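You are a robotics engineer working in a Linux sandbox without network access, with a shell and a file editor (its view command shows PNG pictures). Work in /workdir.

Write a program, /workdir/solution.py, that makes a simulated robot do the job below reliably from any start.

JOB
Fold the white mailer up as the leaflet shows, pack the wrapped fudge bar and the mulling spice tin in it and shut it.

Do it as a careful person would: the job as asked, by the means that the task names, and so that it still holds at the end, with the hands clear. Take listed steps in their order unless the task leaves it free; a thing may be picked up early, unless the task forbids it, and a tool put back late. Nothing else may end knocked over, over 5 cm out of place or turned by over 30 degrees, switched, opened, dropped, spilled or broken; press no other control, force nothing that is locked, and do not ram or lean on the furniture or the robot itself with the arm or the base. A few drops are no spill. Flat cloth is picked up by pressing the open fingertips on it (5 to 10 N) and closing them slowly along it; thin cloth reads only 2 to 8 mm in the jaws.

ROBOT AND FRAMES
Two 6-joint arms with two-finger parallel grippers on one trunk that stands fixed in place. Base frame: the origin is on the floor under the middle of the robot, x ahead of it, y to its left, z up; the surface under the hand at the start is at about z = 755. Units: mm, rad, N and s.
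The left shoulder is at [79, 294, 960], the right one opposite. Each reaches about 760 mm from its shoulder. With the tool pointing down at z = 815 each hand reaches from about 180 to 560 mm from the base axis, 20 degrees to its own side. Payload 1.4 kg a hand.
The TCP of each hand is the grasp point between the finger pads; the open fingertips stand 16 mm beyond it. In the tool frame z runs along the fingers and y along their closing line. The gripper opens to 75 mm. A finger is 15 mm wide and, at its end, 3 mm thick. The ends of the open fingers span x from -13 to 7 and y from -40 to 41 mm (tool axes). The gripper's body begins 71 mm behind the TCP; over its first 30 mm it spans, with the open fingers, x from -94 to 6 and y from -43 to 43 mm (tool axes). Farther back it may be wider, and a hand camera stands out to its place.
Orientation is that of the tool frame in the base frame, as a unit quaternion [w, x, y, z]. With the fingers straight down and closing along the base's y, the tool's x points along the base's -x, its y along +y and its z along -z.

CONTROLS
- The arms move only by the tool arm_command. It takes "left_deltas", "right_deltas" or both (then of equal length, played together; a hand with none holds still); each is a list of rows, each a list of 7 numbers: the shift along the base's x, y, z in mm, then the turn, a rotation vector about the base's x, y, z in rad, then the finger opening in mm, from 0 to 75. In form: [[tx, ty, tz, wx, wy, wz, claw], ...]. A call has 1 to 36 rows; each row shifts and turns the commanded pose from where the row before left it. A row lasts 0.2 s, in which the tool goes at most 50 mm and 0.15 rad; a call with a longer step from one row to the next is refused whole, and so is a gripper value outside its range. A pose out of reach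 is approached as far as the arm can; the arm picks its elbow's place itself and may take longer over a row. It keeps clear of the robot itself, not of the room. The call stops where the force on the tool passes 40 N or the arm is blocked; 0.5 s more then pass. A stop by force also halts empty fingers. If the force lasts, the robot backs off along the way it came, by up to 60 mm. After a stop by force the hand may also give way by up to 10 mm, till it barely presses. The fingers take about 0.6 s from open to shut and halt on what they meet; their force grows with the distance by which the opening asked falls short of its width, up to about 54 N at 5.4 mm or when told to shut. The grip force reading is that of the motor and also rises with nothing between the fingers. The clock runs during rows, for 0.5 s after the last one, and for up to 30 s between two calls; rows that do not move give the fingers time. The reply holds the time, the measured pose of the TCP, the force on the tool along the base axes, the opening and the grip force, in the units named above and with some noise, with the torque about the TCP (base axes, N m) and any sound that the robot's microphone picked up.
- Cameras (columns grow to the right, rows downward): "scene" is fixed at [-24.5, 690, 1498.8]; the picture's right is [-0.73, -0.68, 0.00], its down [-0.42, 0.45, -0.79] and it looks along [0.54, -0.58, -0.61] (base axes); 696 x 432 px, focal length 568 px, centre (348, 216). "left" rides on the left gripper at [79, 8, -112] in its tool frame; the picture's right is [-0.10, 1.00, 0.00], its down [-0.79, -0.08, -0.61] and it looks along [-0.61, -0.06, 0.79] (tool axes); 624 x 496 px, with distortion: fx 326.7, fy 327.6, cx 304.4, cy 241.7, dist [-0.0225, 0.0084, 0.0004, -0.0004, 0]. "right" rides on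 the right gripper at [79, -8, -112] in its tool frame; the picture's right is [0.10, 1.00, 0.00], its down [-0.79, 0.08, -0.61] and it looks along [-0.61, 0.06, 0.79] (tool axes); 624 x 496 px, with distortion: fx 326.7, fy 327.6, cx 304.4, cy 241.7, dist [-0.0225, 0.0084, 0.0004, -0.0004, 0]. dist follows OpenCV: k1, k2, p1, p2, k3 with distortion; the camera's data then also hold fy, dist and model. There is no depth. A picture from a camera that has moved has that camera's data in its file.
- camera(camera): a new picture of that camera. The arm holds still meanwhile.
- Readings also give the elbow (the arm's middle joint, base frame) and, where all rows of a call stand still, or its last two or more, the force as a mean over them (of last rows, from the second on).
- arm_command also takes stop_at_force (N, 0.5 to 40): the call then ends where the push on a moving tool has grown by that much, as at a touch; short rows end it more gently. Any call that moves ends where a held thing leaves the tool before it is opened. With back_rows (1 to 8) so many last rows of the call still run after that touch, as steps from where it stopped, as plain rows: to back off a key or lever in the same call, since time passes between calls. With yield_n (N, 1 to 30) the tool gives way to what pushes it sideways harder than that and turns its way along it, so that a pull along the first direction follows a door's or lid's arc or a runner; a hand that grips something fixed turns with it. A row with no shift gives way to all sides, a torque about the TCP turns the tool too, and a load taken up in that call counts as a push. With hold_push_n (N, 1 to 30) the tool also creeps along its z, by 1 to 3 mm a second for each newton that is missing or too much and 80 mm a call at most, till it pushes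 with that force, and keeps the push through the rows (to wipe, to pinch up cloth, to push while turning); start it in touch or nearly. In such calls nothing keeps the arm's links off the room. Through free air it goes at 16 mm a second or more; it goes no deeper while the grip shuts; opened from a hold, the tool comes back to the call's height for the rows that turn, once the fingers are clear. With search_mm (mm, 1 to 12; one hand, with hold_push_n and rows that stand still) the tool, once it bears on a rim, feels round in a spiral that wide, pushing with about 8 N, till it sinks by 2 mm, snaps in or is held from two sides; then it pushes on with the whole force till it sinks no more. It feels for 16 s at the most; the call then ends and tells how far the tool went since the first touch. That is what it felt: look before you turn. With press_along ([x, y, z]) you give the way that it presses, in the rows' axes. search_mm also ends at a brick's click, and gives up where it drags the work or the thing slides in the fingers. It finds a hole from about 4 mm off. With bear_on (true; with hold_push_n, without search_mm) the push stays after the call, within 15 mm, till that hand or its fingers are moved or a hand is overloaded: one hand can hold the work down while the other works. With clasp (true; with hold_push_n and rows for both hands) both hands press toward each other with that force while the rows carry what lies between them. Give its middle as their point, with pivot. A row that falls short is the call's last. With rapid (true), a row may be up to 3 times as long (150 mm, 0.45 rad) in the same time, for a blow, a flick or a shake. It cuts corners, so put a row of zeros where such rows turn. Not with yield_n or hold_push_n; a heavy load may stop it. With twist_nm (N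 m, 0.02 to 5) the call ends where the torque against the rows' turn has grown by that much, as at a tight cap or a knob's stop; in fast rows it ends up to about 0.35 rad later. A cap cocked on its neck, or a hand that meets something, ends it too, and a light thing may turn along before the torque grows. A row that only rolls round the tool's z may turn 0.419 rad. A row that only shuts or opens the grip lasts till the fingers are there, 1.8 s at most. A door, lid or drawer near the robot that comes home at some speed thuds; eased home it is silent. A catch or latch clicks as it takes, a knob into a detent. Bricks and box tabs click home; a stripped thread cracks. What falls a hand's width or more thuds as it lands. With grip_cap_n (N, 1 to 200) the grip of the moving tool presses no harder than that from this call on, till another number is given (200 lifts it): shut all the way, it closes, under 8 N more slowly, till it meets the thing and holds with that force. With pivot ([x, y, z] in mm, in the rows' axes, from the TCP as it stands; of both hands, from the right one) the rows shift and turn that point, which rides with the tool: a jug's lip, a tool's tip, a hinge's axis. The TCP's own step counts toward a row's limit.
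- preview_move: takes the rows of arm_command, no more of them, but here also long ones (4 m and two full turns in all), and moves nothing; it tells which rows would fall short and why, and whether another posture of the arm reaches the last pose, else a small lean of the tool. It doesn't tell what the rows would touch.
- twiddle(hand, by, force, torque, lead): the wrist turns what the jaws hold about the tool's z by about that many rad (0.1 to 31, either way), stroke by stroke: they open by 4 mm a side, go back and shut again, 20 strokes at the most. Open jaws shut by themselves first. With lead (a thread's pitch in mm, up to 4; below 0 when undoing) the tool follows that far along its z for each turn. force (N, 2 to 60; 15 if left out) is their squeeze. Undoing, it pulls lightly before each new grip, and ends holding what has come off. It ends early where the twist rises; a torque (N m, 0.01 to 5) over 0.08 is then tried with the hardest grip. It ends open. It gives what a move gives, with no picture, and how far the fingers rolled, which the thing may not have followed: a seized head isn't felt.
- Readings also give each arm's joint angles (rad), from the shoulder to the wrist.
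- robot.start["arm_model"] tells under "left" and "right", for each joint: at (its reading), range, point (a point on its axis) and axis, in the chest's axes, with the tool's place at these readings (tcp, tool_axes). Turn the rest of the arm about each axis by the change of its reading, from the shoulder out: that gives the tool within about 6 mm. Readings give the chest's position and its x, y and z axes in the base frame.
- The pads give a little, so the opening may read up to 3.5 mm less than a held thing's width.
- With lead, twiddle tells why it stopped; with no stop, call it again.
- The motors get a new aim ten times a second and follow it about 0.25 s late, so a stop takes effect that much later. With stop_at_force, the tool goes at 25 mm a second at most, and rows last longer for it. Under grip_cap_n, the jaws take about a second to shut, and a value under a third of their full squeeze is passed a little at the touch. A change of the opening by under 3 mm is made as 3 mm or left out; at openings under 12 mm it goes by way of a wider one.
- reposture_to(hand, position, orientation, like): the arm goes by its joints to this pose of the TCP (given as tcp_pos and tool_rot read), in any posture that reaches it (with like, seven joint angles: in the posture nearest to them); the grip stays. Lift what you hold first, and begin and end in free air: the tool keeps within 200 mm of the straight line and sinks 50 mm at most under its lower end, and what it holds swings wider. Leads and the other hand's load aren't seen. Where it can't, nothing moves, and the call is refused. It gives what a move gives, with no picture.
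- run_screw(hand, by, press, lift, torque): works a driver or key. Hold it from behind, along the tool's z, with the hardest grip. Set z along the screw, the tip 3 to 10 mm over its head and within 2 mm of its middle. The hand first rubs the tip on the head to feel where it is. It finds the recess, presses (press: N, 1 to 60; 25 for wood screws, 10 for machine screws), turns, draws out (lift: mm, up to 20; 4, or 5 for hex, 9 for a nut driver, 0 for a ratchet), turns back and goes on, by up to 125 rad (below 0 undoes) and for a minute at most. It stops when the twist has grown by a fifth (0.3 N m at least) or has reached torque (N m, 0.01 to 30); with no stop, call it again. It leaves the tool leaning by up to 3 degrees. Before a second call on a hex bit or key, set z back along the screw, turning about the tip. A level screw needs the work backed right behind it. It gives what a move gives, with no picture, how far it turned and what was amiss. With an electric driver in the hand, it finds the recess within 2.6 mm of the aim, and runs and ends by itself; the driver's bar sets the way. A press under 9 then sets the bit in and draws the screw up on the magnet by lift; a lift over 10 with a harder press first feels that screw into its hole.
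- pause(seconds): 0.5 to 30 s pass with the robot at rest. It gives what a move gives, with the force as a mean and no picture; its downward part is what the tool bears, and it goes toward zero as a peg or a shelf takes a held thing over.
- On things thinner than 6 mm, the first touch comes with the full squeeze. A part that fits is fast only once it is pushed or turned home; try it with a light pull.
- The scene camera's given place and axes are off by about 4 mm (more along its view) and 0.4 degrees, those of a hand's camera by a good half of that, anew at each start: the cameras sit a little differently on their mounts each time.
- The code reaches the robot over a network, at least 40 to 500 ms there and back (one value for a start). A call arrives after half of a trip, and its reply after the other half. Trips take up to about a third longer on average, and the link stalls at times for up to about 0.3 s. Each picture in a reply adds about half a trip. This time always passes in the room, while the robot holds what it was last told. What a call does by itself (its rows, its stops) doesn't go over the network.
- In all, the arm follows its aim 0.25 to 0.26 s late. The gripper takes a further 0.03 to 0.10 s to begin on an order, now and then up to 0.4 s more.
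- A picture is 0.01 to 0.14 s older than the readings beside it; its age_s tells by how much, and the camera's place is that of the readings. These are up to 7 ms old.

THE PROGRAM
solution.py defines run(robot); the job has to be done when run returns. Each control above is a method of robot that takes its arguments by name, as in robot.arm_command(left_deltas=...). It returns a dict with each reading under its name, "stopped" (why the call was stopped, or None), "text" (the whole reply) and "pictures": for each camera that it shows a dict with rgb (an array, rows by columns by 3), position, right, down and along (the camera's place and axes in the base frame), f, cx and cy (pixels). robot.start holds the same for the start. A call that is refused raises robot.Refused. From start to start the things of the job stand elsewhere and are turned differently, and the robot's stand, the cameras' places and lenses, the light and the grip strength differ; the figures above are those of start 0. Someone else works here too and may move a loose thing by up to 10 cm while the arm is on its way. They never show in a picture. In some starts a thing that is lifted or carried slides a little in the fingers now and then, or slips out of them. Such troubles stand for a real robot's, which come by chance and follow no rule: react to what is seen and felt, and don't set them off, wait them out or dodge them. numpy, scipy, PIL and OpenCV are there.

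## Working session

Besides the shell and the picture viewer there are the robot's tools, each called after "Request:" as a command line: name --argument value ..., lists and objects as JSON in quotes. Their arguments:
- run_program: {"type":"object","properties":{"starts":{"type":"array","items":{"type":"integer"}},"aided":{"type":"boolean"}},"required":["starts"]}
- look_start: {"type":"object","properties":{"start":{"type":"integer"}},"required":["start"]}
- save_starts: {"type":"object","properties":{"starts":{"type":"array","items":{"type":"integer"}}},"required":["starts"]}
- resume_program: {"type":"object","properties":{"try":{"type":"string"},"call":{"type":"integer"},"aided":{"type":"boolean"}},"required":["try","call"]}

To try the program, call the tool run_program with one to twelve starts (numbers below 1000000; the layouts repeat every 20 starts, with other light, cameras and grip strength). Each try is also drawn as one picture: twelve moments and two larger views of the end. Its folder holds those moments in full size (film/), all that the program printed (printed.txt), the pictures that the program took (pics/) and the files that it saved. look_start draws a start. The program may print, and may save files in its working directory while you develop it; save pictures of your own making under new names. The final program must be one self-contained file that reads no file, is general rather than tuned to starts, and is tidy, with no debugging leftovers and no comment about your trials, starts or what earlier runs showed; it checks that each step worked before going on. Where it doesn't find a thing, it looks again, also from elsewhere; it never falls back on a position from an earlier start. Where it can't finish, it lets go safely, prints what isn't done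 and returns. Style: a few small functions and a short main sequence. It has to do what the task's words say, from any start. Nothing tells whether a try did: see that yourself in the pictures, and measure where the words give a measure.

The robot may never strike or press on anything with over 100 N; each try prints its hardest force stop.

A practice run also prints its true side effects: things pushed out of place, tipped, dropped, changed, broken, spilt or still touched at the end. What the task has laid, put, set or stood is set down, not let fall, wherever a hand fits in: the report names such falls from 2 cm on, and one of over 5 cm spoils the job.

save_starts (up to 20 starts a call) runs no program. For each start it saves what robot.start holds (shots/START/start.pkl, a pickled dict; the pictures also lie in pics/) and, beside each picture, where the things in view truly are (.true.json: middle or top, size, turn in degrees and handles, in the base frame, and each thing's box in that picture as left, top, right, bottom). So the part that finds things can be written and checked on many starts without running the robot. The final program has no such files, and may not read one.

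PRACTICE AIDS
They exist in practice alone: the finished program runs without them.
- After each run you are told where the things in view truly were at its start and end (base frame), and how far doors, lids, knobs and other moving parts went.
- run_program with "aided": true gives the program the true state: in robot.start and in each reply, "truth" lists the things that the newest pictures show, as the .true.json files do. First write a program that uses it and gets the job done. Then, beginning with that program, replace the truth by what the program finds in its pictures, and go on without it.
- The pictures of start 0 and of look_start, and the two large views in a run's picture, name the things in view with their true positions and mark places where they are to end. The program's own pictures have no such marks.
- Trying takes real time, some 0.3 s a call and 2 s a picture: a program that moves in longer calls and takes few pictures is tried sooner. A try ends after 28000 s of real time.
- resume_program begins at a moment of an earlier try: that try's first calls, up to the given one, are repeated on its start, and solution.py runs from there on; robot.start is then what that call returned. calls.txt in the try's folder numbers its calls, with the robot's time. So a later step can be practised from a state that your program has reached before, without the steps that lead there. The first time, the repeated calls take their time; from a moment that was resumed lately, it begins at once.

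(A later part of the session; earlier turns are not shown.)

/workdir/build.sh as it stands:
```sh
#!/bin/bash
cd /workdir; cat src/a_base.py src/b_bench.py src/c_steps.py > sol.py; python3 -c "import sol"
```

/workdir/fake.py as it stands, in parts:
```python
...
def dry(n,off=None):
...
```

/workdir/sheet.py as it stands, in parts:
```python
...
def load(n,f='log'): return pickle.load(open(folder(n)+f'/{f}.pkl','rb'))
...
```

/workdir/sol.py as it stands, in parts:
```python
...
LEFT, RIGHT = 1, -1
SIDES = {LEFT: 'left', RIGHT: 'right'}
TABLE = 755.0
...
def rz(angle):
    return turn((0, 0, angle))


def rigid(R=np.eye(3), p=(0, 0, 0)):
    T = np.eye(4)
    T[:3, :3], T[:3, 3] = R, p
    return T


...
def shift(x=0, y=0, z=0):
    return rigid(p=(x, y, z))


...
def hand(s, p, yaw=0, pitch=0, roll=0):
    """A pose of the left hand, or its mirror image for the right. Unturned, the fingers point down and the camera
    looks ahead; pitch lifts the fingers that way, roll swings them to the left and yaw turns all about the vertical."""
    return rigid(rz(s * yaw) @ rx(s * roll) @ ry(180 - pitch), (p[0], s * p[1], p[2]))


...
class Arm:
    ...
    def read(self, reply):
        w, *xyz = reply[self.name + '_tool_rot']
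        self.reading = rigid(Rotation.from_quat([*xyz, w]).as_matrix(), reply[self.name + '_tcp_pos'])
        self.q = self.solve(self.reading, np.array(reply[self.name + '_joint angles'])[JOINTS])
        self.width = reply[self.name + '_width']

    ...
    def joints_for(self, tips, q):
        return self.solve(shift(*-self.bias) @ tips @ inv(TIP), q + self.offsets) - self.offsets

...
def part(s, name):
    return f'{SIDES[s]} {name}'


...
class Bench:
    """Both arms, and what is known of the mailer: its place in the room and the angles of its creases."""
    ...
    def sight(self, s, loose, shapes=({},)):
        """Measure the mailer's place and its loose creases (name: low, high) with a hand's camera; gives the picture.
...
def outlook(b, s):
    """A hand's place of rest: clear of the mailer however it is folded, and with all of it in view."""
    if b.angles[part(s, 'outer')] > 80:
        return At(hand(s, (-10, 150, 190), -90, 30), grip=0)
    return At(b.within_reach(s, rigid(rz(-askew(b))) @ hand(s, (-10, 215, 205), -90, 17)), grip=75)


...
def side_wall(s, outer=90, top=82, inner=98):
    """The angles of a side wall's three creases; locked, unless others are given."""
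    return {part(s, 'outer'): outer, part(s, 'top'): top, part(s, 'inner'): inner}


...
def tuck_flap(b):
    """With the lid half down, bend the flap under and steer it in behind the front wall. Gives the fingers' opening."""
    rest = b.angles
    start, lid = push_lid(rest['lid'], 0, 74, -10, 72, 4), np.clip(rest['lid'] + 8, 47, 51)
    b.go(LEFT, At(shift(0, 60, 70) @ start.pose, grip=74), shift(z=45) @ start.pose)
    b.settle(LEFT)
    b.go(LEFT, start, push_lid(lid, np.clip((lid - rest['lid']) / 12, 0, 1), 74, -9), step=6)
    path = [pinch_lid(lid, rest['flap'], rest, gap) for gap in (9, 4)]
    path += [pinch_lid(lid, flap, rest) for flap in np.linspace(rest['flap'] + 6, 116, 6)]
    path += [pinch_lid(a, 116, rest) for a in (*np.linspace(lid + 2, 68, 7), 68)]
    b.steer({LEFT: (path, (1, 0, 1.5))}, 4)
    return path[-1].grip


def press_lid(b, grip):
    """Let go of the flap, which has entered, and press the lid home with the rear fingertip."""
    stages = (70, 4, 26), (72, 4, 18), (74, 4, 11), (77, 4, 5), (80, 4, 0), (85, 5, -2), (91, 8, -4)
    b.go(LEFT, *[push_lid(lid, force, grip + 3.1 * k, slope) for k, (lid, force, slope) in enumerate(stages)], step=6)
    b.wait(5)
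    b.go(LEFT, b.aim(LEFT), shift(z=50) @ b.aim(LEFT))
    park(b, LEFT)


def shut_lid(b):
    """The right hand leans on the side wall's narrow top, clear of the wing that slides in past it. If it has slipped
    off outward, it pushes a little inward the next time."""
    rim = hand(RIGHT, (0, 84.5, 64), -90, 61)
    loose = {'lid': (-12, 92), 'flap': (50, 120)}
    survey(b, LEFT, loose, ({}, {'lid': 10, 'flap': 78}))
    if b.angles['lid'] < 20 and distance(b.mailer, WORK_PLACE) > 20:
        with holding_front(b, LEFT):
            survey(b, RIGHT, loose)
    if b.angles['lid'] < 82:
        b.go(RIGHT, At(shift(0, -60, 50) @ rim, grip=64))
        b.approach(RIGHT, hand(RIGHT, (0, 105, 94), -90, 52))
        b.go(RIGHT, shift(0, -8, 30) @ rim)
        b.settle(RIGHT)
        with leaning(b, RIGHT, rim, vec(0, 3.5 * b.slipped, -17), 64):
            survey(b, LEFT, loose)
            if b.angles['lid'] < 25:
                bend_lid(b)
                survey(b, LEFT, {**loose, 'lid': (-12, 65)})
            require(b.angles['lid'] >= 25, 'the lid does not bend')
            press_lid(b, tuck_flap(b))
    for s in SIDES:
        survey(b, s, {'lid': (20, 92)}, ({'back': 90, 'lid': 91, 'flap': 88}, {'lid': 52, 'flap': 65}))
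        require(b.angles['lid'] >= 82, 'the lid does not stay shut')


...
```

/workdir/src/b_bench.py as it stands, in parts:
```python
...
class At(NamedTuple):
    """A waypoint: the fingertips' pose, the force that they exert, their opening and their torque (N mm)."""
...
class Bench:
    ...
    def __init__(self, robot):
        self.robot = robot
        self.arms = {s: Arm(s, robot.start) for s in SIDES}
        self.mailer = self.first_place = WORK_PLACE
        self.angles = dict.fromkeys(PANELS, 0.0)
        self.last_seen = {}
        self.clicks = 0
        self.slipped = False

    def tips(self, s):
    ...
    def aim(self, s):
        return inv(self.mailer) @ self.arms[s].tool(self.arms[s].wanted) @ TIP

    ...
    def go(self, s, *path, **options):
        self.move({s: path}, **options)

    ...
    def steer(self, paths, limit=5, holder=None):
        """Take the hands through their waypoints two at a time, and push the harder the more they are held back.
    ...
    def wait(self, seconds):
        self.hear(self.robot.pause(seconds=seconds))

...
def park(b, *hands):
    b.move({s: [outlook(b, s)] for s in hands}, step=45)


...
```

View /workdir/tmp/b.png

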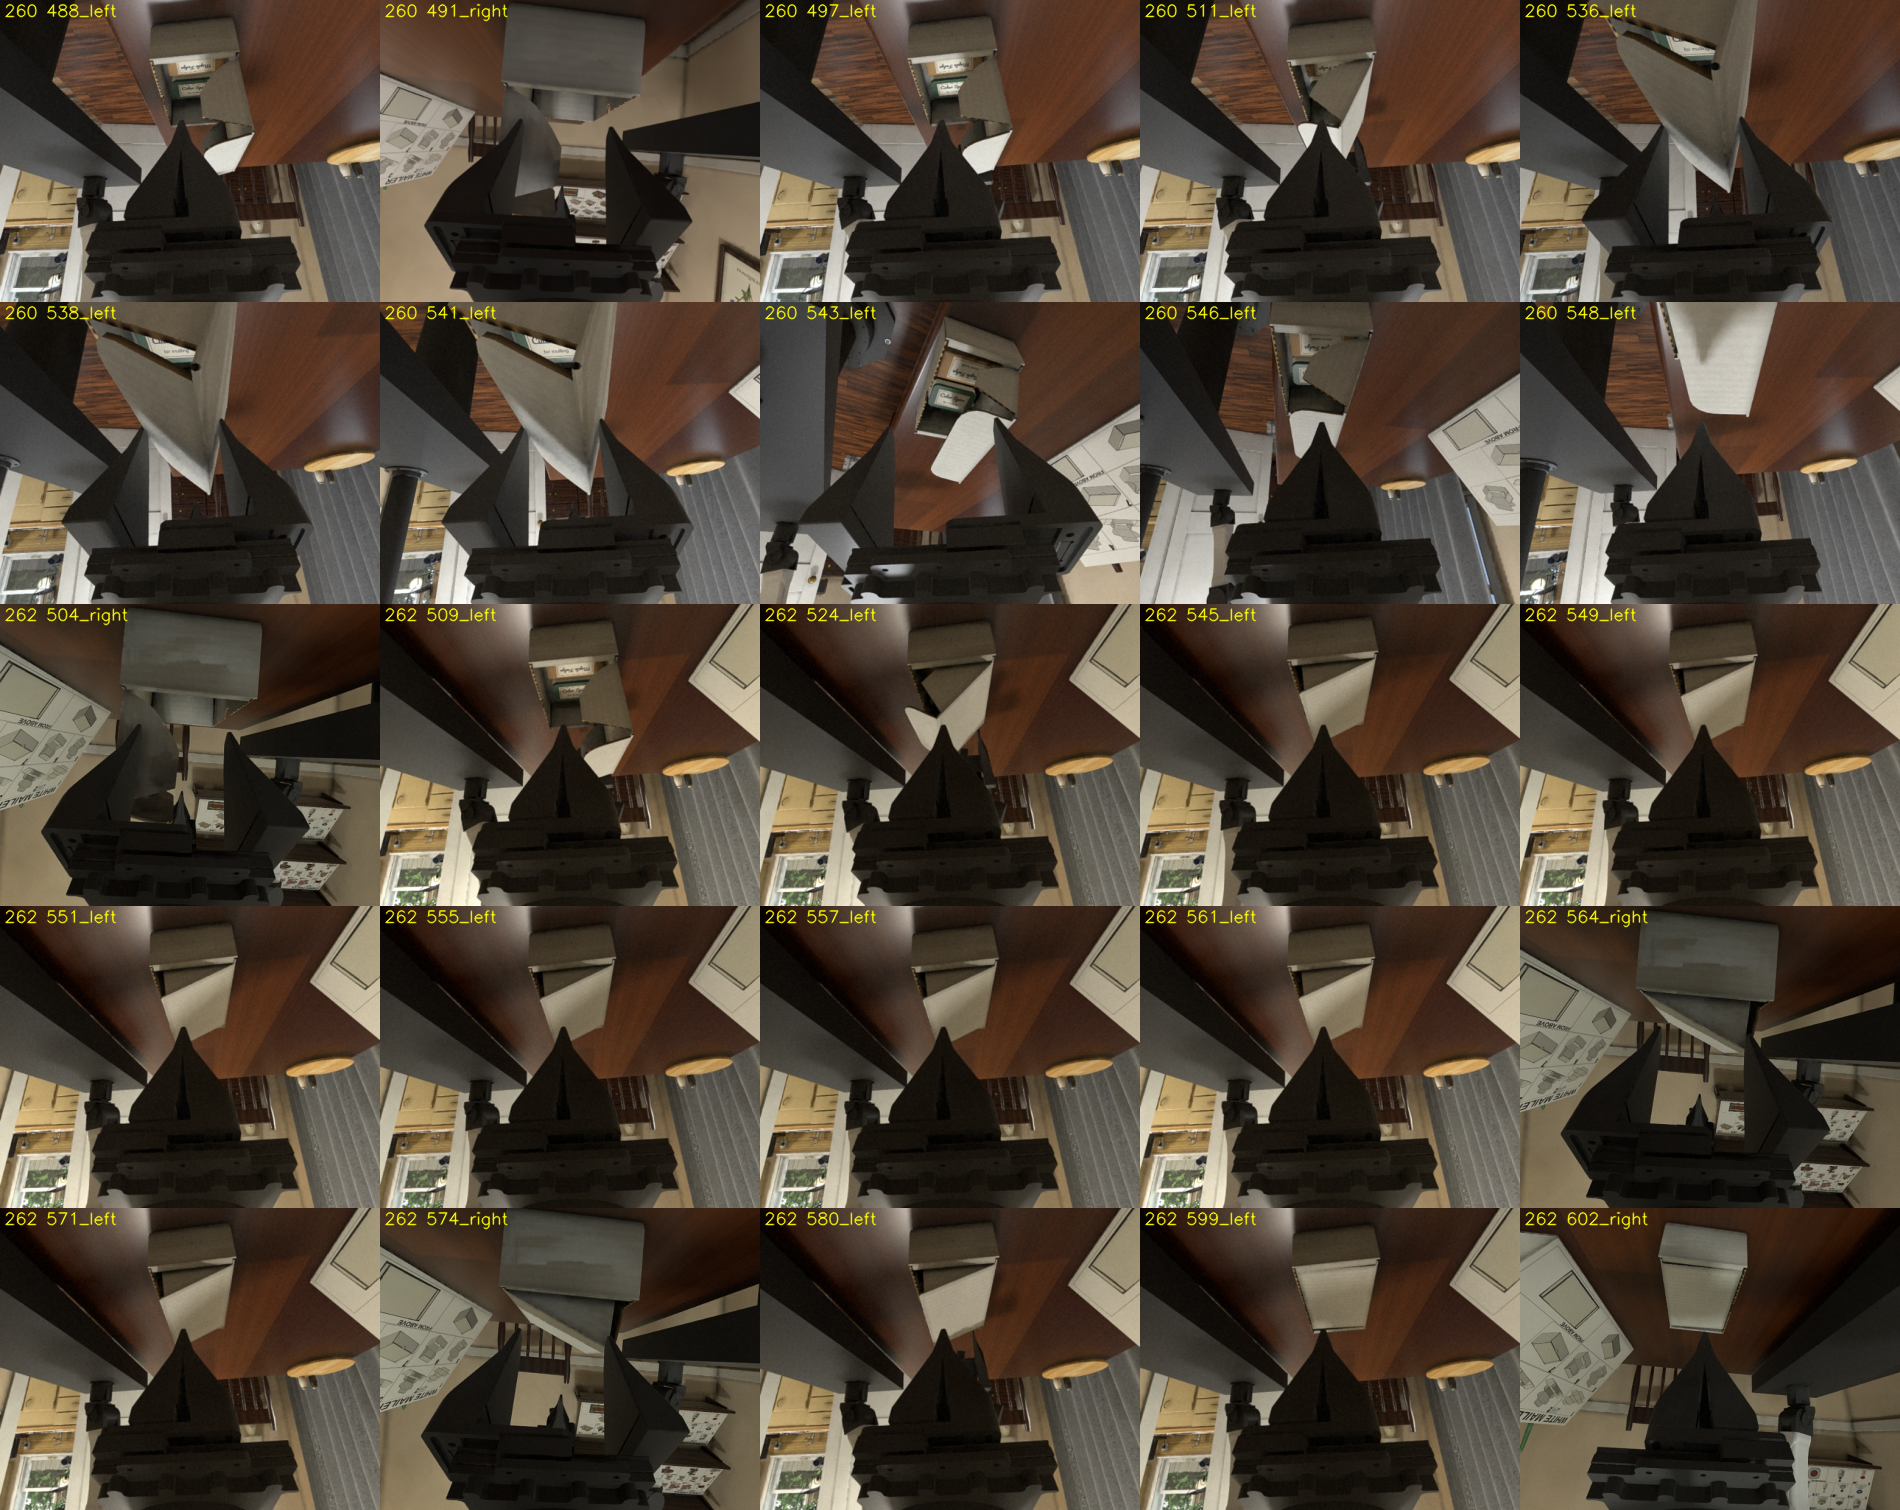

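View /workdir/tmp/a.png

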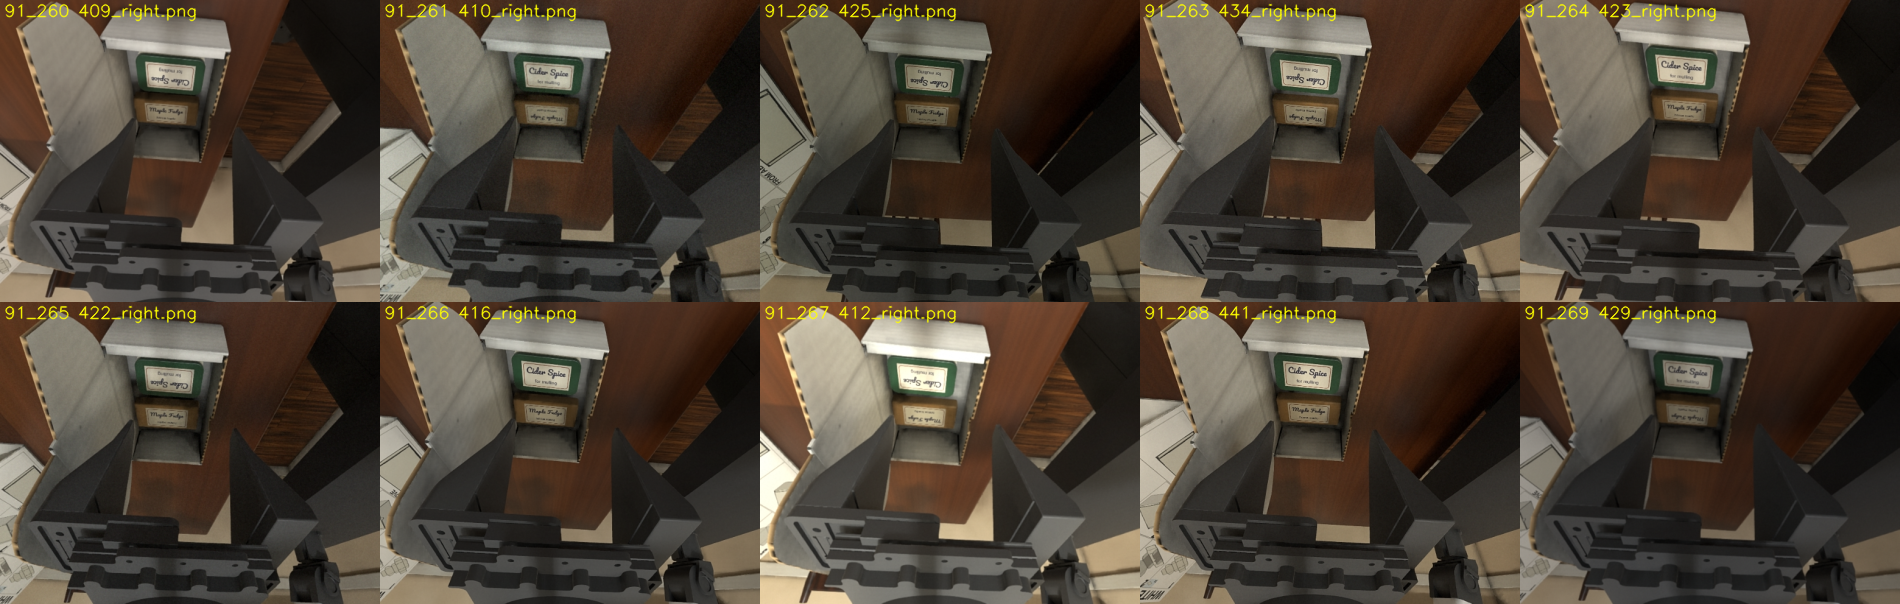

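```bash
cd /workdir; sed -n '/^def locate/,/^def ear_angle/p' sol.py | head -70; cat exp499.py; cat > tmp/lid.py <<'E'
import sys,json,pickle,glob,cv2,time; sys.path.insert(0,'/workdir')
from sol import *
from multiprocessing import Pool
S=pickle.load(open('/workdir/shots/7/start.pkl','rb'))
def bench(path,M,lid,flap):
    j=json.load(open(path+'.json')); j['rgb']=cv2.imread(path+'.png')[...,::-1].copy()
    class Rob:
        start=S
        def camera(s,camera): return {'pictures':{camera:j}}
    b=Bench(Rob()); b.mailer=M
    for s in SIDES:
        b.angles.update({**side_wall(s),part(s,'front ear'):90,part(s,'back ear'):90,part(s,'wing'):92})
        a=b.arms[s]; a.q=a.joints_for(M@outlook(b,s).pose,a.q); a.width=0
    b.angles.update(front=88,back=89,lid=lid,flap=flap)
    return b
loose={'lid':(-12,92),'flap':(50,120)}
V={'first':(loose,({}, {'lid':10,'flap':78})),
   'final':({'lid':(20,92)},({'back':90,'lid':91,'flap':88},{'lid':52,'flap':65}))}
def job(a):
    n,k,lid,flap=a
    b=bench('/workdir/runs/091_start262/pics/'+n,shift(372,-7,TABLE)@rigid(rz(-2)),lid,flap)
    try:
        b.sight(LEFT,*V[k]); return a,round(b.angles['lid']),round(b.angles['flap']),b.mailer[:2,3].round()
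    except Stuck as e: return a,str(e)
if __name__=='__main__':
    J=[(n,k,lid,flap) for n in('545_left','549_left','555_left','571_left') for k,lid,flap in(('final',33,78),('first',66,88),('first',66,65),('first',52,65))]
    for r in Pool(4).map(job,J): print(r)
E
time python3 tmp/lid.py
```

```text
def locate(view, mailer, shapes, loose, doubt=1):
    """The camera's pose in the mailer's frame and the creases' angles, beginning with each of the shapes that it may
    have. The search widens till the picture agrees."""
    guess, fits = inv(mailer) @ view.pose, []
    for span, enough in ((0, 0.82), (32, 0.65), (128, 0.5)):
        for angles in shapes:
            camera = search_place(view, guess, angles, span)[1] if span else guess
            fits.append(fit_mailer(view, camera, angles, loose, doubt))
            if loose:
                camera = fits[-1][0]
                fits.append(fit_mailer(view, camera, search_angles(view, camera, angles, loose), loose, doubt))
        *best, agreement = max(fits, key=lambda fit: fit[2])
        if agreement > enough:
            return best
    raise Stuck('the mailer is not in sight')


def ear_angle(view, mailer, angles, name):
import sys,pickle,traceback
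sys.path.insert(0,'/workdir')
import numpy as np, sol, devrun
from sol import *
from dev import brief
def main(robot,body):
    out=sys.stdout; sys.stdout=open('out.txt','w',buffering=1); devrun.hook()
    n,st,M=pickle.load(open('/workdir/tmp/st499.pkl','rb'))
    b=Bench.__new__(Bench); b.__dict__.update(st); b.robot=spy=devrun.Spy(robot,n); spy.bench=b; devrun.B.append(b)
    r=robot.pause(seconds=0.5); spy.last=r
    for a in b.arms.values(): a.read(r); a.grip=round(a.width); a.restart()
    a=b.arms[RIGHT]; rim=hand(RIGHT,(0,84.5,64),-90,61)
    a.row(M@shift(z=7)@rim,np.zeros((2,3)),64)
    for _ in range(6): a.row(M@rim,np.array([down(17),np.zeros(3)]),64)
    a.stopped=False
    print('right trail',b.trail(RIGHT),'rot',turn_of(b.tips(RIGHT)@inv(b.aim(RIGHT))),'tips',b.tips(RIGHT)[:3,3],brief(r.get('truth')))
    try: body(b)
    except Exception: traceback.print_exc(file=sys.stdout)
    print('END',spy.n,brief(spy.truth)); pickle.dump(spy.log,open('log.pkl','wb')); pickle.dump(spy.calls,open('calls.pkl','wb')); sys.stdout=out
(('545_left', 'final', 33, 78), 74, 88, array([366., -28.]))
(('545_left', 'first', 66, 88), 71, 91, array([363., -29.]))
(('545_left', 'first', 66, 65), 82, 82, array([367., -12.]))
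(('545_left', 'first', 52, 65), 75, 91, array([371., -15.]))
(('549_left', 'final', 33, 78), 74, 88, array([368., -27.]))
(('549_left', 'first', 66, 88), 69, 92, array([365., -31.]))
(('549_left', 'first', 66, 65), 69, 93, array([362., -25.]))
(('549_left', 'first', 52, 65), 68, 94, array([372., -20.]))
(('555_left', 'final', 33, 78), 73, 88, array([365., -28.]))
(('555_left', 'first', 66, 88), 71, 92, array([365., -27.]))
(('555_left', 'first', 66, 65), 69, 92, array([364., -24.]))
(('555_left', 'first', 52, 65), 69, 91, array([364., -24.]))
(('571_left', 'final', 33, 78), 74, 88, array([367., -23.]))
(('571_left', 'first', 66, 88), 69, 92, array([366., -29.]))
(('571_left', 'first', 66, 65), 76, 85, array([365., -27.]))
(('571_left', 'first', 52, 65), 65, 96, array([367., -20.]))
real	0m52.443s
user	1m39.550s
sys	0m2.660s
```

```bash
cd /workdir; python3 - <<'E'
p='src/b_bench.py'; t=open(p).read()
t=t.replace("        self.slipped = False\n","        self.slipped = self.lid_pressed = False\n")
open(p,'w').write(t)
p='src/c_steps.py'; t=open(p).read()
def rep(a,b):
    global t
    assert t.count(a)==1,a
    t=t.replace(a,b)
rep("b.steer({LEFT: (path, (1, 0, 1.5))}, 4)","b.steer({LEFT: (path, (1, 0, 1.5))}, 4, holder=RIGHT)")
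rep('''    """Let go of the flap, which has entered, and press the lid home with the rear fingertip."""''',
'''    """Let go of the flap, which has entered, and press the lid home with the rear fingertip. The fingers stay open
    till they are higher than the lid can spring back."""''')
rep('''    b.wait(5)
    b.go(LEFT, b.aim(LEFT), shift(z=50) @ b.aim(LEFT))
    park(b, LEFT)
''','''    b.wait(5)
    b.lid_pressed = True
    b.go(LEFT, b.aim(LEFT), shift(z=125) @ b.aim(LEFT), outlook(b, LEFT).pose)
    park(b, LEFT)
''')
rep('''If it has slipped
    off outward, it pushes a little inward the next time."""
    rim = hand(RIGHT, (0, 84.5, 64), -90, 61)''','''If it has slipped
    off, it pushes a little inward the next time; if the lid has not gone down, it leans a little farther out."""
    rim = hand(RIGHT, (0, 84.5 + 2 * b.lid_pressed, 64), -90, 61)''')
rep('''    if b.angles['lid'] < 82:
        b.go(RIGHT, At(shift(0, -60, 50)''','''    if b.angles['lid'] < 87:
        b.go(RIGHT, At(shift(0, -60, 50)''')
open(p,'w').write(t)
E
./build.sh; python3 fake.py r 0 5; diff -r src_091 src; awk 'length>120' sol.py; cp sol.py solution.py; rm -rf src_092; cp -r src src_092
python3 - <<'E'
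import sys; sys.path.insert(0,'/workdir')
from fake import *
b=dry(0)
for w,ss,rec,A,M in b.log:
    if w.startswith('press_lid'): print(w,ss,[(r[LEFT][0][:3,3].round().tolist(),round(r[LEFT][1])) for r in rec][-9:], np.min([r[LEFT][2] for r in rec]).round())
E
```

```text
start 0 calls 324 rows 2036
  limits
start 5 calls 333 rows 2106
  limits
diff -r src_091/b_bench.py src/b_bench.py
27c27
<         self.slipped = False
---
>         self.slipped = self.lid_pressed = False
diff -r src_091/c_steps.py src/c_steps.py
663c663
<     b.steer({LEFT: (path, (1, 0, 1.5))}, 4)
---
>     b.steer({LEFT: (path, (1, 0, 1.5))}, 4, holder=RIGHT)
668c668,669
<     """Let go of the flap, which has entered, and press the lid home with the rear fingertip."""
---
>     """Let go of the flap, which has entered, and press the lid home with the rear fingertip. The fingers stay open
>     till they are higher than the lid can spring back."""
672c673,674
<     b.go(LEFT, b.aim(LEFT), shift(z=50) @ b.aim(LEFT))
---
>     b.lid_pressed = True
>     b.go(LEFT, b.aim(LEFT), shift(z=125) @ b.aim(LEFT), outlook(b, LEFT).pose)
678,679c680,681
<     off outward, it pushes a little inward the next time."""
<     rim = hand(RIGHT, (0, 84.5, 64), -90, 61)
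---
>     off, it pushes a little inward the next time; if the lid has not gone down, it leans a little farther out."""
>     rim = hand(RIGHT, (0, 84.5 + 2 * b.lid_pressed, 64), -90, 61)
685c687
<     if b.angles['lid'] < 82:
---
>     if b.angles['lid'] < 87:
press_lid:1531 [1] [([-28.0, 0.0, 80.0], 41), ([-30.0, 0.0, 79.0], 41), ([-32.0, 0.0, 79.0], 44), ([-33.0, 0.0, 79.0], 44), ([-36.0, 0.0, 78.0], 48), ([-38.0, 0.0, 77.0], 51), ([-41.0, 0.0, 72.0], 54), ([-42.0, 0.0, 68.0], 57), ([-43.0, 0.0, 65.0], 57)] 51.0
press_lid:1534 [1] [([-43.0, 0.0, 140.0], 57), ([-43.0, 0.0, 165.0], 57), ([-43.0, 0.0, 190.0], 57), ([-37.0, 25.0, 190.0], 57), ([-32.0, 50.0, 190.0], 57), ([-26.0, 75.0, 190.0], 57), ([-21.0, 100.0, 190.0], 57), ([-15.0, 125.0, 190.0], 57), ([-10.0, 150.0, 190.0], 57)] 26.0
press_lid:1535 [1] [([-10.0, 150.0, 190.0], 2)] 26.0
```

Request:
run_program --starts '[270,271,272,273,274,275,276,277,278,279]'

```text
start 270: the program ran to its end; ended at 849 s after 489 calls; force stops 0; side effects: none; picture: runs/092_start270/film.png
truly, at the start (base frame, mm): white mailer middle [425.0, 130.0, 756.0], turned -90.0 degrees; wrapped fudge bar middle [585.0, 492.0, 764.0], turned 151.0 degrees; white mailer inside top [429.0, 130.0, 758.0], turned -90.0 degrees; mulling spice tin middle [558.0, -237.0, 764.0], turned -100.0 degrees; white mailer left inner wall middle [425.0, 316.0, 756.0], turned to 0.0 degrees (shut 90.0, open 0.0); white mailer left front ear middle [342.0, 239.0, 756.0], turned to -0.0 degrees (shut 90.0, open 0.0); white mailer left wall top middle [425.0, 283.0, 756.0], turned to 0.0 degrees (shut 90.0, open 0.0); white mailer left outer wall middle [425.0, 249.0, 756.0], turned to -0.0 degrees (shut 90.0, open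 0.0); white mailer right inner wall middle [425.0, -56.0, 756.0], turned to 0.0 degrees (shut 90.0, open 0.0)
truly, at the end (base frame, mm): white mailer middle [377.0, 1.0, 756.0], turned -91.0 degrees; white mailer left wall top middle [378.0, 87.0, 818.0], turned to 84.4 degrees (shut 90.0, open 0.0); white mailer right wall top middle [375.0, -84.0, 818.0], turned to 86.3 degrees (shut 90.0, open 0.0); white mailer left lid wing middle [379.0, 77.0, 793.0], turned to 93.2 degrees (shut 90.0, open 0.0); white mailer left outer wall middle [378.0, 90.0, 787.0], turned to 89.6 degrees (shut 90.0, open 0.0); white mailer left inner wall middle [378.0, 83.0, 788.0], turned to 94.9 degrees (shut 90.0, open 0.0); white mailer right lid wing middle [376.0, -75.0, 793.0], turned to 92.0 degrees (shut 90.0, open 0.0); white mailer right outer wall middle [375.0, -87.0, 787.0], turned to 89.6 degrees (shut 90.0, open 0.0); white mailer right inner wall middle [375.0, -80.0, 788.0], turned to 93.1 degrees (shut 90.0, open 0.0); white mailer lid middle [377.0, 1.0, 815.0], turned to 91.2 degrees (shut 90.0, open 0.0); white mailer tuck flap middle [325.0, 2.0, 786.0], turned to 88.4 degrees (shut 90.0, open 0.0); white mailer front wall middle [322.0, 2.0, 787.0], turned to 89.2 degrees (shut 90.0, open 0.0); white mailer back wall middle [430.0, 1.0, 787.0], turned to 91.2 degrees (shut 90.0, open 0.0)
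truly, parts that move: white mailer left inner wall turns from 90 (shut) to 0 (open) degrees: 0 at the start, 0 to 107.8 on the way, 94.9 at the end; white mailer left front ear turns from 90 (shut) to 0 (open) degrees: -0 at the start, -27.8 to 156.8 on the way, 89.5 at the end; white mailer left wall top turns from 90 (shut) to 0 (open) degrees: 0 at the start, -0.1 to 96.3 on the way, 84.4 at the end; white mailer left outer wall turns from 90 (shut) to 0 (open) degrees: -0 at the start, -0.6 to 90 on the way, 89.6 at the end; white mailer right inner wall turns from 90 (shut) to 0 (open) degrees: 0 at the start, 0 to 106.2 on the way, 93.1 at the end; white mailer right wall top turns from 90 (shut) to 0 (open) degrees: 0 at the start, -1.1 to 96.3 on the way, 86.3 at the end; white mailer right outer wall turns from 90 (shut) to 0 (open) degrees: -0 at the start, -0.6 to 90.4 on the way, 89.6 at the end; white mailer right front ear turns from 90 (shut) to 0 (open) degrees: -0 at the start, -27.8 to 159.1 on the way, 90 at the end
The mailer is folded, packed and shut.

start 271: the program ran to its end; ended at 968 s after 521 calls; force stops 0; side effects: none; picture: runs/092_start271/film.png
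truly, at the start (base frame, mm): white mailer middle [275.0, 80.0, 756.0], turned -90.0 degrees; wrapped fudge bar middle [428.0, 413.0, 764.0], turned 25.0 degrees; white mailer inside top [279.0, 80.0, 758.0], turned -90.0 degrees; mulling spice tin middle [401.0, -192.0, 764.0], turned -94.0 degrees; white mailer right outer wall middle [275.0, -39.0, 756.0], turned to -0.0 degrees (shut 90.0, open 0.0); white mailer right wall top middle [275.0, -73.0, 756.0], turned to 0.0 degrees (shut 90.0, open 0.0); white mailer right inner wall middle [275.0, -106.0, 756.0], turned to 0.0 degrees (shut 90.0, open 0.0); white mailer right front ear middle [192.0, -29.0, 756.0], turned to -0.0 degrees (shut 90.0, open 0.0); white mailer right back ear middle [358.0, -29.0, 756.0], turned to 0.0 degrees (shut 90.0, open 0.0); white mailer front wall middle [191.0, 80.0, 756.0], turned to 0.0 degrees (shut 90.0, open 0.0); white mailer back wall middle [360.0, 80.0, 756.0], turned to -0.0 degrees (shut 90.0, open 0.0); white mailer left inner wall middle [275.0, 266.0, 756.0], turned to 0.0 degrees (shut 90.0, open 0.0); white mailer left wall top middle [275.0, 233.0, 756.0], turned to 0.0 degrees (shut 90.0, open 0.0); white mailer left outer wall middle [275.0, 199.0, 756.0], turned to -0.0 degrees (shut 90.0, open 0.0); white mailer right lid wing middle [443.0, -19.0, 756.0], turned to 0.0 degrees (shut 90.0, open 0.0); white mailer left back ear middle [358.0, 189.0, 756.0], turned to 0.0 degrees (shut 90.0, open 0.0)
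truly, at the end (base frame, mm): white mailer middle [382.0, -4.0, 756.0], turned -89.0 degrees; white mailer left wall top middle [381.0, 81.0, 818.0], turned to 82.7 degrees (shut 90.0, open 0.0); white mailer right wall top middle [383.0, -89.0, 818.0], turned to 84.0 degrees (shut 90.0, open 0.0); white mailer left lid wing middle [382.0, 73.0, 793.0], turned to 89.9 degrees (shut 90.0, open 0.0); white mailer left outer wall middle [381.0, 84.0, 787.0], turned to 89.6 degrees (shut 90.0, open 0.0); white mailer right lid wing middle [384.0, -80.0, 793.0], turned to 93.5 degrees (shut 90.0, open 0.0); white mailer right outer wall middle [383.0, -93.0, 787.0], turned to 89.6 degrees (shut 90.0, open 0.0); white mailer left inner wall middle [381.0, 77.0, 788.0], turned to 96.6 degrees (shut 90.0, open 0.0); white mailer right inner wall middle [383.0, -86.0, 788.0], turned to 95.3 degrees (shut 90.0, open 0.0); white mailer lid middle [382.0, -4.0, 816.0], turned to 91.0 degrees (shut 90.0, open 0.0); white mailer tuck flap middle [331.0, -5.0, 787.0], turned to 88.6 degrees (shut 90.0, open 0.0); white mailer front wall middle [328.0, -5.0, 787.0], turned to 89.3 degrees (shut 90.0, open 0.0); white mailer back wall middle [435.0, -4.0, 787.0], turned to 91.1 degrees (shut 90.0, open 0.0); leaflet middle [690.0, 300.0, 888.0], turned -90.0 degrees
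truly, parts that move: white mailer right outer wall turns from 90 (shut) to 0 (open) degrees: -0 at the start, -1.6 to 90.4 on the way, 89.6 at the end; white mailer right wall top turns from 90 (shut) to 0 (open) degrees: 0 at the start, -0.7 to 98.7 on the way, 84 at the end; white mailer right inner wall turns from 90 (shut) to 0 (open) degrees: 0 at the start, 0 to 102.3 on the way, 95.3 at the end; white mailer right front ear turns from 90 (shut) to 0 (open) degrees: -0 at the start, -28 to 151.7 on the way, 89.5 at the end; white mailer right back ear turns from 90 (shut) to 0 (open) degrees: 0 at the start, -29.9 to 159.8 on the way, 89.5 at the end; white mailer front wall turns from 90 (shut) to 0 (open) degrees: 0 at the start, 0 to 148.7 on the way, 89.3 at the end; white mailer back wall turns from 90 (shut) to 0 (open) degrees: -0 at the start, -0.1 to 148.8 on the way, 91.1 at the end; white mailer left inner wall turns from 90 (shut) to 0 (open) degrees: 0 at the start, 0 to 109 on the way, 96.6 at the end
Trouble: the right side wall does not lock
The mailer is folded, packed and shut.

start 272: the program ran to its end; ended at 917 s after 486 calls; force stops 0; side effects: none; picture: runs/092_start272/film.png
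truly, at the start (base frame, mm): white mailer middle [375.0, 130.0, 756.0], turned -90.0 degrees; wrapped fudge bar middle [466.0, 458.0, 764.0], turned 141.0 degrees; white mailer inside top [379.0, 130.0, 758.0], turned -90.0 degrees; mulling spice tin middle [513.0, -240.0, 764.0], turned -71.0 degrees; white mailer left inner wall middle [375.0, 316.0, 756.0], turned to 0.0 degrees (shut 90.0, open 0.0); white mailer left wall top middle [375.0, 283.0, 756.0], turned to 0.0 degrees (shut 90.0, open 0.0); white mailer left front ear middle [292.0, 239.0, 756.0], turned to -0.0 degrees (shut 90.0, open 0.0); white mailer left outer wall middle [375.0, 249.0, 756.0], turned to -0.0 degrees (shut 90.0, open 0.0); white mailer right inner wall middle [375.0, -56.0, 756.0], turned to 0.0 degrees (shut 90.0, open 0.0); white mailer left back ear middle [458.0, 239.0, 756.0], turned to 0.0 degrees (shut 90.0, open 0.0); white mailer right wall top middle [375.0, -23.0, 756.0], turned to 0.0 degrees (shut 90.0, open 0.0)
truly, at the end (base frame, mm): white mailer middle [380.0, 1.0, 756.0], turned -90.0 degrees; white mailer left wall top middle [380.0, 86.0, 818.0], turned to 80.7 degrees (shut 90.0, open 0.0); white mailer right wall top middle [381.0, -84.0, 818.0], turned to 83.6 degrees (shut 90.0, open 0.0); white mailer left lid wing middle [381.0, 77.0, 793.0], turned to 92.6 degrees (shut 90.0, open 0.0); white mailer left outer wall middle [380.0, 90.0, 787.0], turned to 89.6 degrees (shut 90.0, open 0.0); white mailer left inner wall middle [380.0, 83.0, 789.0], turned to 98.5 degrees (shut 90.0, open 0.0); white mailer right lid wing middle [381.0, -75.0, 793.0], turned to 91.8 degrees (shut 90.0, open 0.0); white mailer right outer wall middle [381.0,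 -87.0, 787.0], turned to 89.6 degrees (shut 90.0, open 0.0); white mailer right inner wall middle [381.0, -80.0, 788.0], turned to 95.7 degrees (shut 90.0, open 0.0); white mailer lid middle [381.0, 1.0, 816.0], turned to 90.9 degrees (shut 90.0, open 0.0); white mailer tuck flap middle [329.0, 1.0, 787.0], turned to 88.7 degrees (shut 90.0, open 0.0); white mailer front wall middle [326.0, 1.0, 787.0], turned to 89.3 degrees (shut 90.0, open 0.0); white mailer back wall middle [434.0, 1.0, 787.0], turned to 91.1 degrees (shut 90.0, open 0.0)
truly, parts that move: white mailer left inner wall turns from 90 (shut) to 0 (open) degrees: 0 at the start, 0 to 112.4 on the way, 98.5 at the end; white mailer left wall top turns from 90 (shut) to 0 (open) degrees: 0 at the start, -0.1 to 93.6 on the way, 80.7 at the end; white mailer left front ear turns from 90 (shut) to 0 (open) degrees: -0 at the start, -28.9 to 159.9 on the way, 89.5 at the end; white mailer left outer wall turns from 90 (shut) to 0 (open) degrees: -0 at the start, -0 to 90.3 on the way, 89.6 at the end; white mailer right inner wall turns from 90 (shut) to 0 (open) degrees: 0 at the start, 0 to 102.9 on the way, 95.7 at the end; white mailer left back ear turns from 90 (shut) to 0 (open) degrees: 0 at the start, -30.2 to 155.6 on the way, 89.5 at the end; white mailer right wall top turns from 90 (shut) to 0 (open) degrees: 0 at the start, -0.9 to 98.1 on the way, 83.6 at the end; white mailer right outer wall turns from 90 (shut) to 0 (open) degrees: -0 at the start, -0.9 to 90.4 on the way, 89.6 at the end
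The mailer is folded, packed and shut.

start 273: the program ran to its end; ended at 943 s after 501 calls; force stops 0; side effects: none; picture: runs/092_start273/film.png
truly, at the start (base frame, mm): white mailer middle [425.0, 30.0, 756.0], turned -90.0 degrees; wrapped fudge bar middle [556.0, 348.0, 764.0], turned -9.0 degrees; white mailer inside top [429.0, 30.0, 758.0], turned -90.0 degrees; mulling spice tin middle [565.0, -311.0, 764.0], turned -96.0 degrees; white mailer right front ear middle [342.0, -79.0, 756.0], turned to -0.0 degrees (shut 90.0, open 0.0); white mailer right wall top middle [425.0, -123.0, 756.0], turned to 0.0 degrees (shut 90.0, open 0.0); white mailer right inner wall middle [425.0, -156.0, 756.0], turned to 0.0 degrees (shut 90.0, open 0.0); white mailer right outer wall middle [425.0, -89.0, 756.0], turned to -0.0 degrees (shut 90.0, open 0.0); white mailer front wall middle [341.0, 30.0, 756.0], turned to 0.0 degrees (shut 90.0, open 0.0); white mailer right back ear middle [508.0, -79.0, 756.0], turned to 0.0 degrees (shut 90.0, open 0.0); white mailer back wall middle [510.0, 30.0, 756.0], turned to -0.0 degrees (shut 90.0, open 0.0); white mailer left front ear middle [342.0, 139.0, 756.0], turned to -0.0 degrees (shut 90.0, open 0.0); white mailer right lid wing middle [593.0, -70.0, 756.0], turned to 0.0 degrees (shut 90.0, open 0.0); white mailer left outer wall middle [425.0, 149.0, 756.0], turned to -0.0 degrees (shut 90.0, open 0.0); white mailer left inner wall middle [425.0, 216.0, 756.0], turned to 0.0 degrees (shut 90.0, open 0.0); white mailer lid middle [592.0, 30.0, 756.0], turned to -0.0 degrees (shut 90.0, open 0.0)
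truly, at the end (base frame, mm): white mailer middle [396.0, 1.0, 756.0], turned -90.0 degrees; white mailer left wall top middle [396.0, 86.0, 818.0], turned to 78.9 degrees (shut 90.0, open 0.0); white mailer right wall top middle [396.0, -84.0, 818.0], turned to 81.0 degrees (shut 90.0, open 0.0); white mailer left lid wing middle [397.0, 77.0, 793.0], turned to 92.5 degrees (shut 90.0, open 0.0); white mailer left outer wall middle [396.0, 89.0, 787.0], turned to 89.6 degrees (shut 90.0, open 0.0); white mailer left inner wall middle [396.0, 82.0, 789.0], turned to 100.3 degrees (shut 90.0, open 0.0); white mailer right lid wing middle [397.0, -75.0, 793.0], turned to 92.5 degrees (shut 90.0, open 0.0); white mailer right outer wall middle [396.0, -88.0, 787.0], turned to 89.6 degrees (shut 90.0, open 0.0); white mailer right inner wall middle [396.0, -80.0, 789.0], turned to 98.2 degrees (shut 90.0, open 0.0); white mailer lid middle [396.0, 1.0, 815.0], turned to 91.2 degrees (shut 90.0, open 0.0); white mailer tuck flap middle [345.0, 1.0, 786.0], turned to 88.4 degrees (shut 90.0, open 0.0); white mailer front wall middle [342.0, 1.0, 787.0], turned to 89.2 degrees (shut 90.0, open 0.0); white mailer back wall middle [449.0, 1.0, 787.0], turned to 91.2 degrees (shut 90.0, open 0.0)
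truly, parts that move: white mailer right front ear turns from 90 (shut) to 0 (open) degrees: -0 at the start, -26.3 to 157.5 on the way, 89.9 at the end; white mailer right wall top turns from 90 (shut) to 0 (open) degrees: 0 at the start, -1 to 92.8 on the way, 81 at the end; white mailer right inner wall turns from 90 (shut) to 0 (open) degrees: 0 at the start, 0 to 111.7 on the way, 98.2 at the end; white mailer right outer wall turns from 90 (shut) to 0 (open) degrees: -0 at the start, -1.1 to 90.5 on the way, 89.6 at the end; white mailer front wall turns from 90 (shut) to 0 (open) degrees: 0 at the start, 0 to 147.7 on the way, 89.2 at the end; white mailer right back ear turns from 90 (shut) to 0 (open) degrees: 0 at the start, -31.7 to 162 on the way, 90.1 at the end; white mailer back wall turns from 90 (shut) to 0 (open) degrees: -0 at the start, -0.2 to 149.2 on the way, 91.2 at the end; white mailer left front ear turns from 90 (shut) to 0 (open) degrees: -0 at the start, -26.3 to 159.1 on the way, 89.5 at the end
Trouble: the front wall does not stand
The mailer is folded, packed and shut.

start 274: the program ran to its end; ended at 962 s after 500 calls; force stops 0; side effects: none; picture: runs/092_start274/film.png
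truly, at the start (base frame, mm): white mailer middle [425.0, 130.0, 756.0], turned -90.0 degrees; wrapped fudge bar middle [508.0, 504.0, 764.0], turned -93.0 degrees; white mailer inside top [429.0, 130.0, 758.0], turned -90.0 degrees; mulling spice tin middle [576.0, -230.0, 764.0], turned -88.0 degrees; white mailer left front ear middle [342.0, 239.0, 756.0], turned to -0.0 degrees (shut 90.0, open 0.0); white mailer left outer wall middle [425.0, 249.0, 756.0], turned to -0.0 degrees (shut 90.0, open 0.0); white mailer left wall top middle [425.0, 283.0, 756.0], turned to 0.0 degrees (shut 90.0, open 0.0); white mailer front wall middle [341.0, 130.0, 756.0], turned to 0.0 degrees (shut 90.0, open 0.0); white mailer left inner wall middle [425.0, 316.0, 756.0], turned to 0.0 degrees (shut 90.0, open 0.0); white mailer left back ear middle [508.0, 239.0, 756.0], turned to 0.0 degrees (shut 90.0, open 0.0); white mailer right front ear middle [342.0, 21.0, 756.0], turned to -0.0 degrees (shut 90.0, open 0.0); white mailer back wall middle [510.0, 130.0, 756.0], turned to -0.0 degrees (shut 90.0, open 0.0); white mailer right outer wall middle [425.0, 11.0, 756.0], turned to -0.0 degrees (shut 90.0, open 0.0); white mailer left lid wing middle [593.0, 229.0, 756.0], turned to 0.0 degrees (shut 90.0, open 0.0); white mailer right wall top middle [425.0, -23.0, 756.0], turned to 0.0 degrees (shut 90.0, open 0.0); white mailer right back ear middle [508.0, 21.0, 756.0], turned to 0.0 degrees (shut 90.0, open 0.0)
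truly, at the end (base frame, mm): white mailer middle [389.0, -1.0, 756.0], turned -90.0 degrees; white mailer left wall top middle [389.0, 84.0, 818.0], turned to 81.6 degrees (shut 90.0, open 0.0); white mailer right wall top middle [388.0, -86.0, 818.0], turned to 83.6 degrees (shut 90.0, open 0.0); white mailer left lid wing middle [390.0, 75.0, 793.0], turned to 92.6 degrees (shut 90.0, open 0.0); white mailer left outer wall middle [389.0, 87.0, 787.0], turned to 89.6 degrees (shut 90.0, open 0.0); white mailer left inner wall middle [389.0, 80.0, 789.0], turned to 97.7 degrees (shut 90.0, open 0.0); white mailer right lid wing middle [389.0, -77.0, 793.0], turned to 92.5 degrees (shut 90.0, open 0.0); white mailer right outer wall middle [388.0, -90.0, 787.0], turned to 89.6 degrees (shut 90.0, open 0.0); white mailer right inner wall middle [388.0, -83.0, 788.0], turned to 95.7 degrees (shut 90.0, open 0.0); white mailer lid middle [389.0, -1.0, 815.0], turned to 91.3 degrees (shut 90.0, open 0.0); white mailer front wall middle [334.0, -1.0, 787.0], turned to 89.3 degrees (shut 90.0, open 0.0); white mailer tuck flap middle [337.0, -1.0, 786.0], turned to 88.3 degrees (shut 90.0, open 0.0); white mailer back wall middle [442.0, -1.0, 787.0], turned to 91.1 degrees (shut 90.0, open 0.0)
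truly, parts that move: white mailer left front ear turns from 90 (shut) to 0 (open) degrees: -0 at the start, -27.8 to 155.4 on the way, 89.5 at the end; white mailer left outer wall turns from 90 (shut) to 0 (open) degrees: -0 at the start, -0 to 90.4 on the way, 89.6 at the end; white mailer left wall top turns from 90 (shut) to 0 (open) degrees: 0 at the start, -0.1 to 92.6 on the way, 81.6 at the end; white mailer front wall turns from 90 (shut) to 0 (open) degrees: 0 at the start, 0 to 148.6 on the way, 89.3 at the end; white mailer left inner wall turns from 90 (shut) to 0 (open) degrees: 0 at the start, 0 to 106.4 on the way, 97.7 at the end; white mailer left back ear turns from 90 (shut) to 0 (open) degrees: 0 at the start, -30.3 to 156.5 on the way, 89.5 at the end; white mailer right front ear turns from 90 (shut) to 0 (open) degrees: -0 at the start, -27.8 to 156.7 on the way, 89.6 at the end; white mailer back wall turns from 90 (shut) to 0 (open) degrees: -0 at the start, -0.3 to 148.9 on the way, 91.1 at the end
The mailer is folded, packed and shut.

start 275: the program ran to its end; ended at 989 s after 535 calls; force stops 0; side effects: none; picture: runs/092_start275/film.png
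truly, at the start (base frame, mm): white mailer middle [275.0, 80.0, 756.0], turned -90.0 degrees; wrapped fudge bar middle [384.0, 406.0, 764.0], turned -44.0 degrees; white mailer inside top [279.0, 80.0, 758.0], turned -90.0 degrees; mulling spice tin middle [430.0, -225.0, 764.0], turned 97.0 degrees; white mailer right outer wall middle [275.0, -39.0, 756.0], turned to -0.0 degrees (shut 90.0, open 0.0); white mailer right wall top middle [275.0, -73.0, 756.0], turned to 0.0 degrees (shut 90.0, open 0.0); white mailer right inner wall middle [275.0, -106.0, 756.0], turned to 0.0 degrees (shut 90.0, open 0.0); white mailer right back ear middle [358.0, -29.0, 756.0], turned to 0.0 degrees (shut 90.0, open 0.0); white mailer right front ear middle [192.0, -29.0, 756.0], turned to -0.0 degrees (shut 90.0, open 0.0); white mailer back wall middle [360.0, 80.0, 756.0], turned to -0.0 degrees (shut 90.0, open 0.0); white mailer front wall middle [191.0, 80.0, 756.0], turned to 0.0 degrees (shut 90.0, open 0.0); white mailer right lid wing middle [443.0, -19.0, 756.0], turned to 0.0 degrees (shut 90.0, open 0.0); white mailer lid middle [442.0, 80.0, 756.0], turned to -0.0 degrees (shut 90.0, open 0.0); white mailer left outer wall middle [275.0, 199.0, 756.0], turned to -0.0 degrees (shut 90.0, open 0.0); white mailer left back ear middle [358.0, 189.0, 756.0], turned to 0.0 degrees (shut 90.0, open 0.0); white mailer left front ear middle [192.0, 189.0, 756.0], turned to -0.0 degrees (shut 90.0, open 0.0)
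truly, at the end (base frame, mm): white mailer middle [388.0, 6.0, 756.0], turned -88.0 degrees; white mailer left wall top middle [386.0, 91.0, 818.0], turned to 82.1 degrees (shut 90.0, open 0.0); white mailer right wall top middle [390.0, -79.0, 818.0], turned to 82.5 degrees (shut 90.0, open 0.0); white mailer left lid wing middle [387.0, 82.0, 793.0], turned to 92.0 degrees (shut 90.0, open 0.0); white mailer right lid wing middle [391.0, -71.0, 793.0], turned to 90.8 degrees (shut 90.0, open 0.0); white mailer left outer wall middle [386.0, 94.0, 787.0], turned to 89.6 degrees (shut 90.0, open 0.0); white mailer right outer wall middle [391.0, -83.0, 787.0], turned to 89.6 degrees (shut 90.0, open 0.0); white mailer left inner wall middle [386.0, 87.0, 788.0], turned to 97.1 degrees (shut 90.0, open 0.0); white mailer right inner wall middle [390.0, -75.0, 788.0], turned to 96.7 degrees (shut 90.0, open 0.0); white mailer lid middle [388.0, 6.0, 815.0], turned to 91.1 degrees (shut 90.0, open 0.0); white mailer tuck flap middle [337.0, 4.0, 786.0], turned to 88.5 degrees (shut 90.0, open 0.0); white mailer front wall middle [334.0, 4.0, 787.0], turned to 89.2 degrees (shut 90.0, open 0.0); white mailer back wall middle [441.0, 7.0, 787.0], turned to 91.2 degrees (shut 90.0, open 0.0); leaflet middle [660.0, 308.0, 888.0], turned -88.0 degrees
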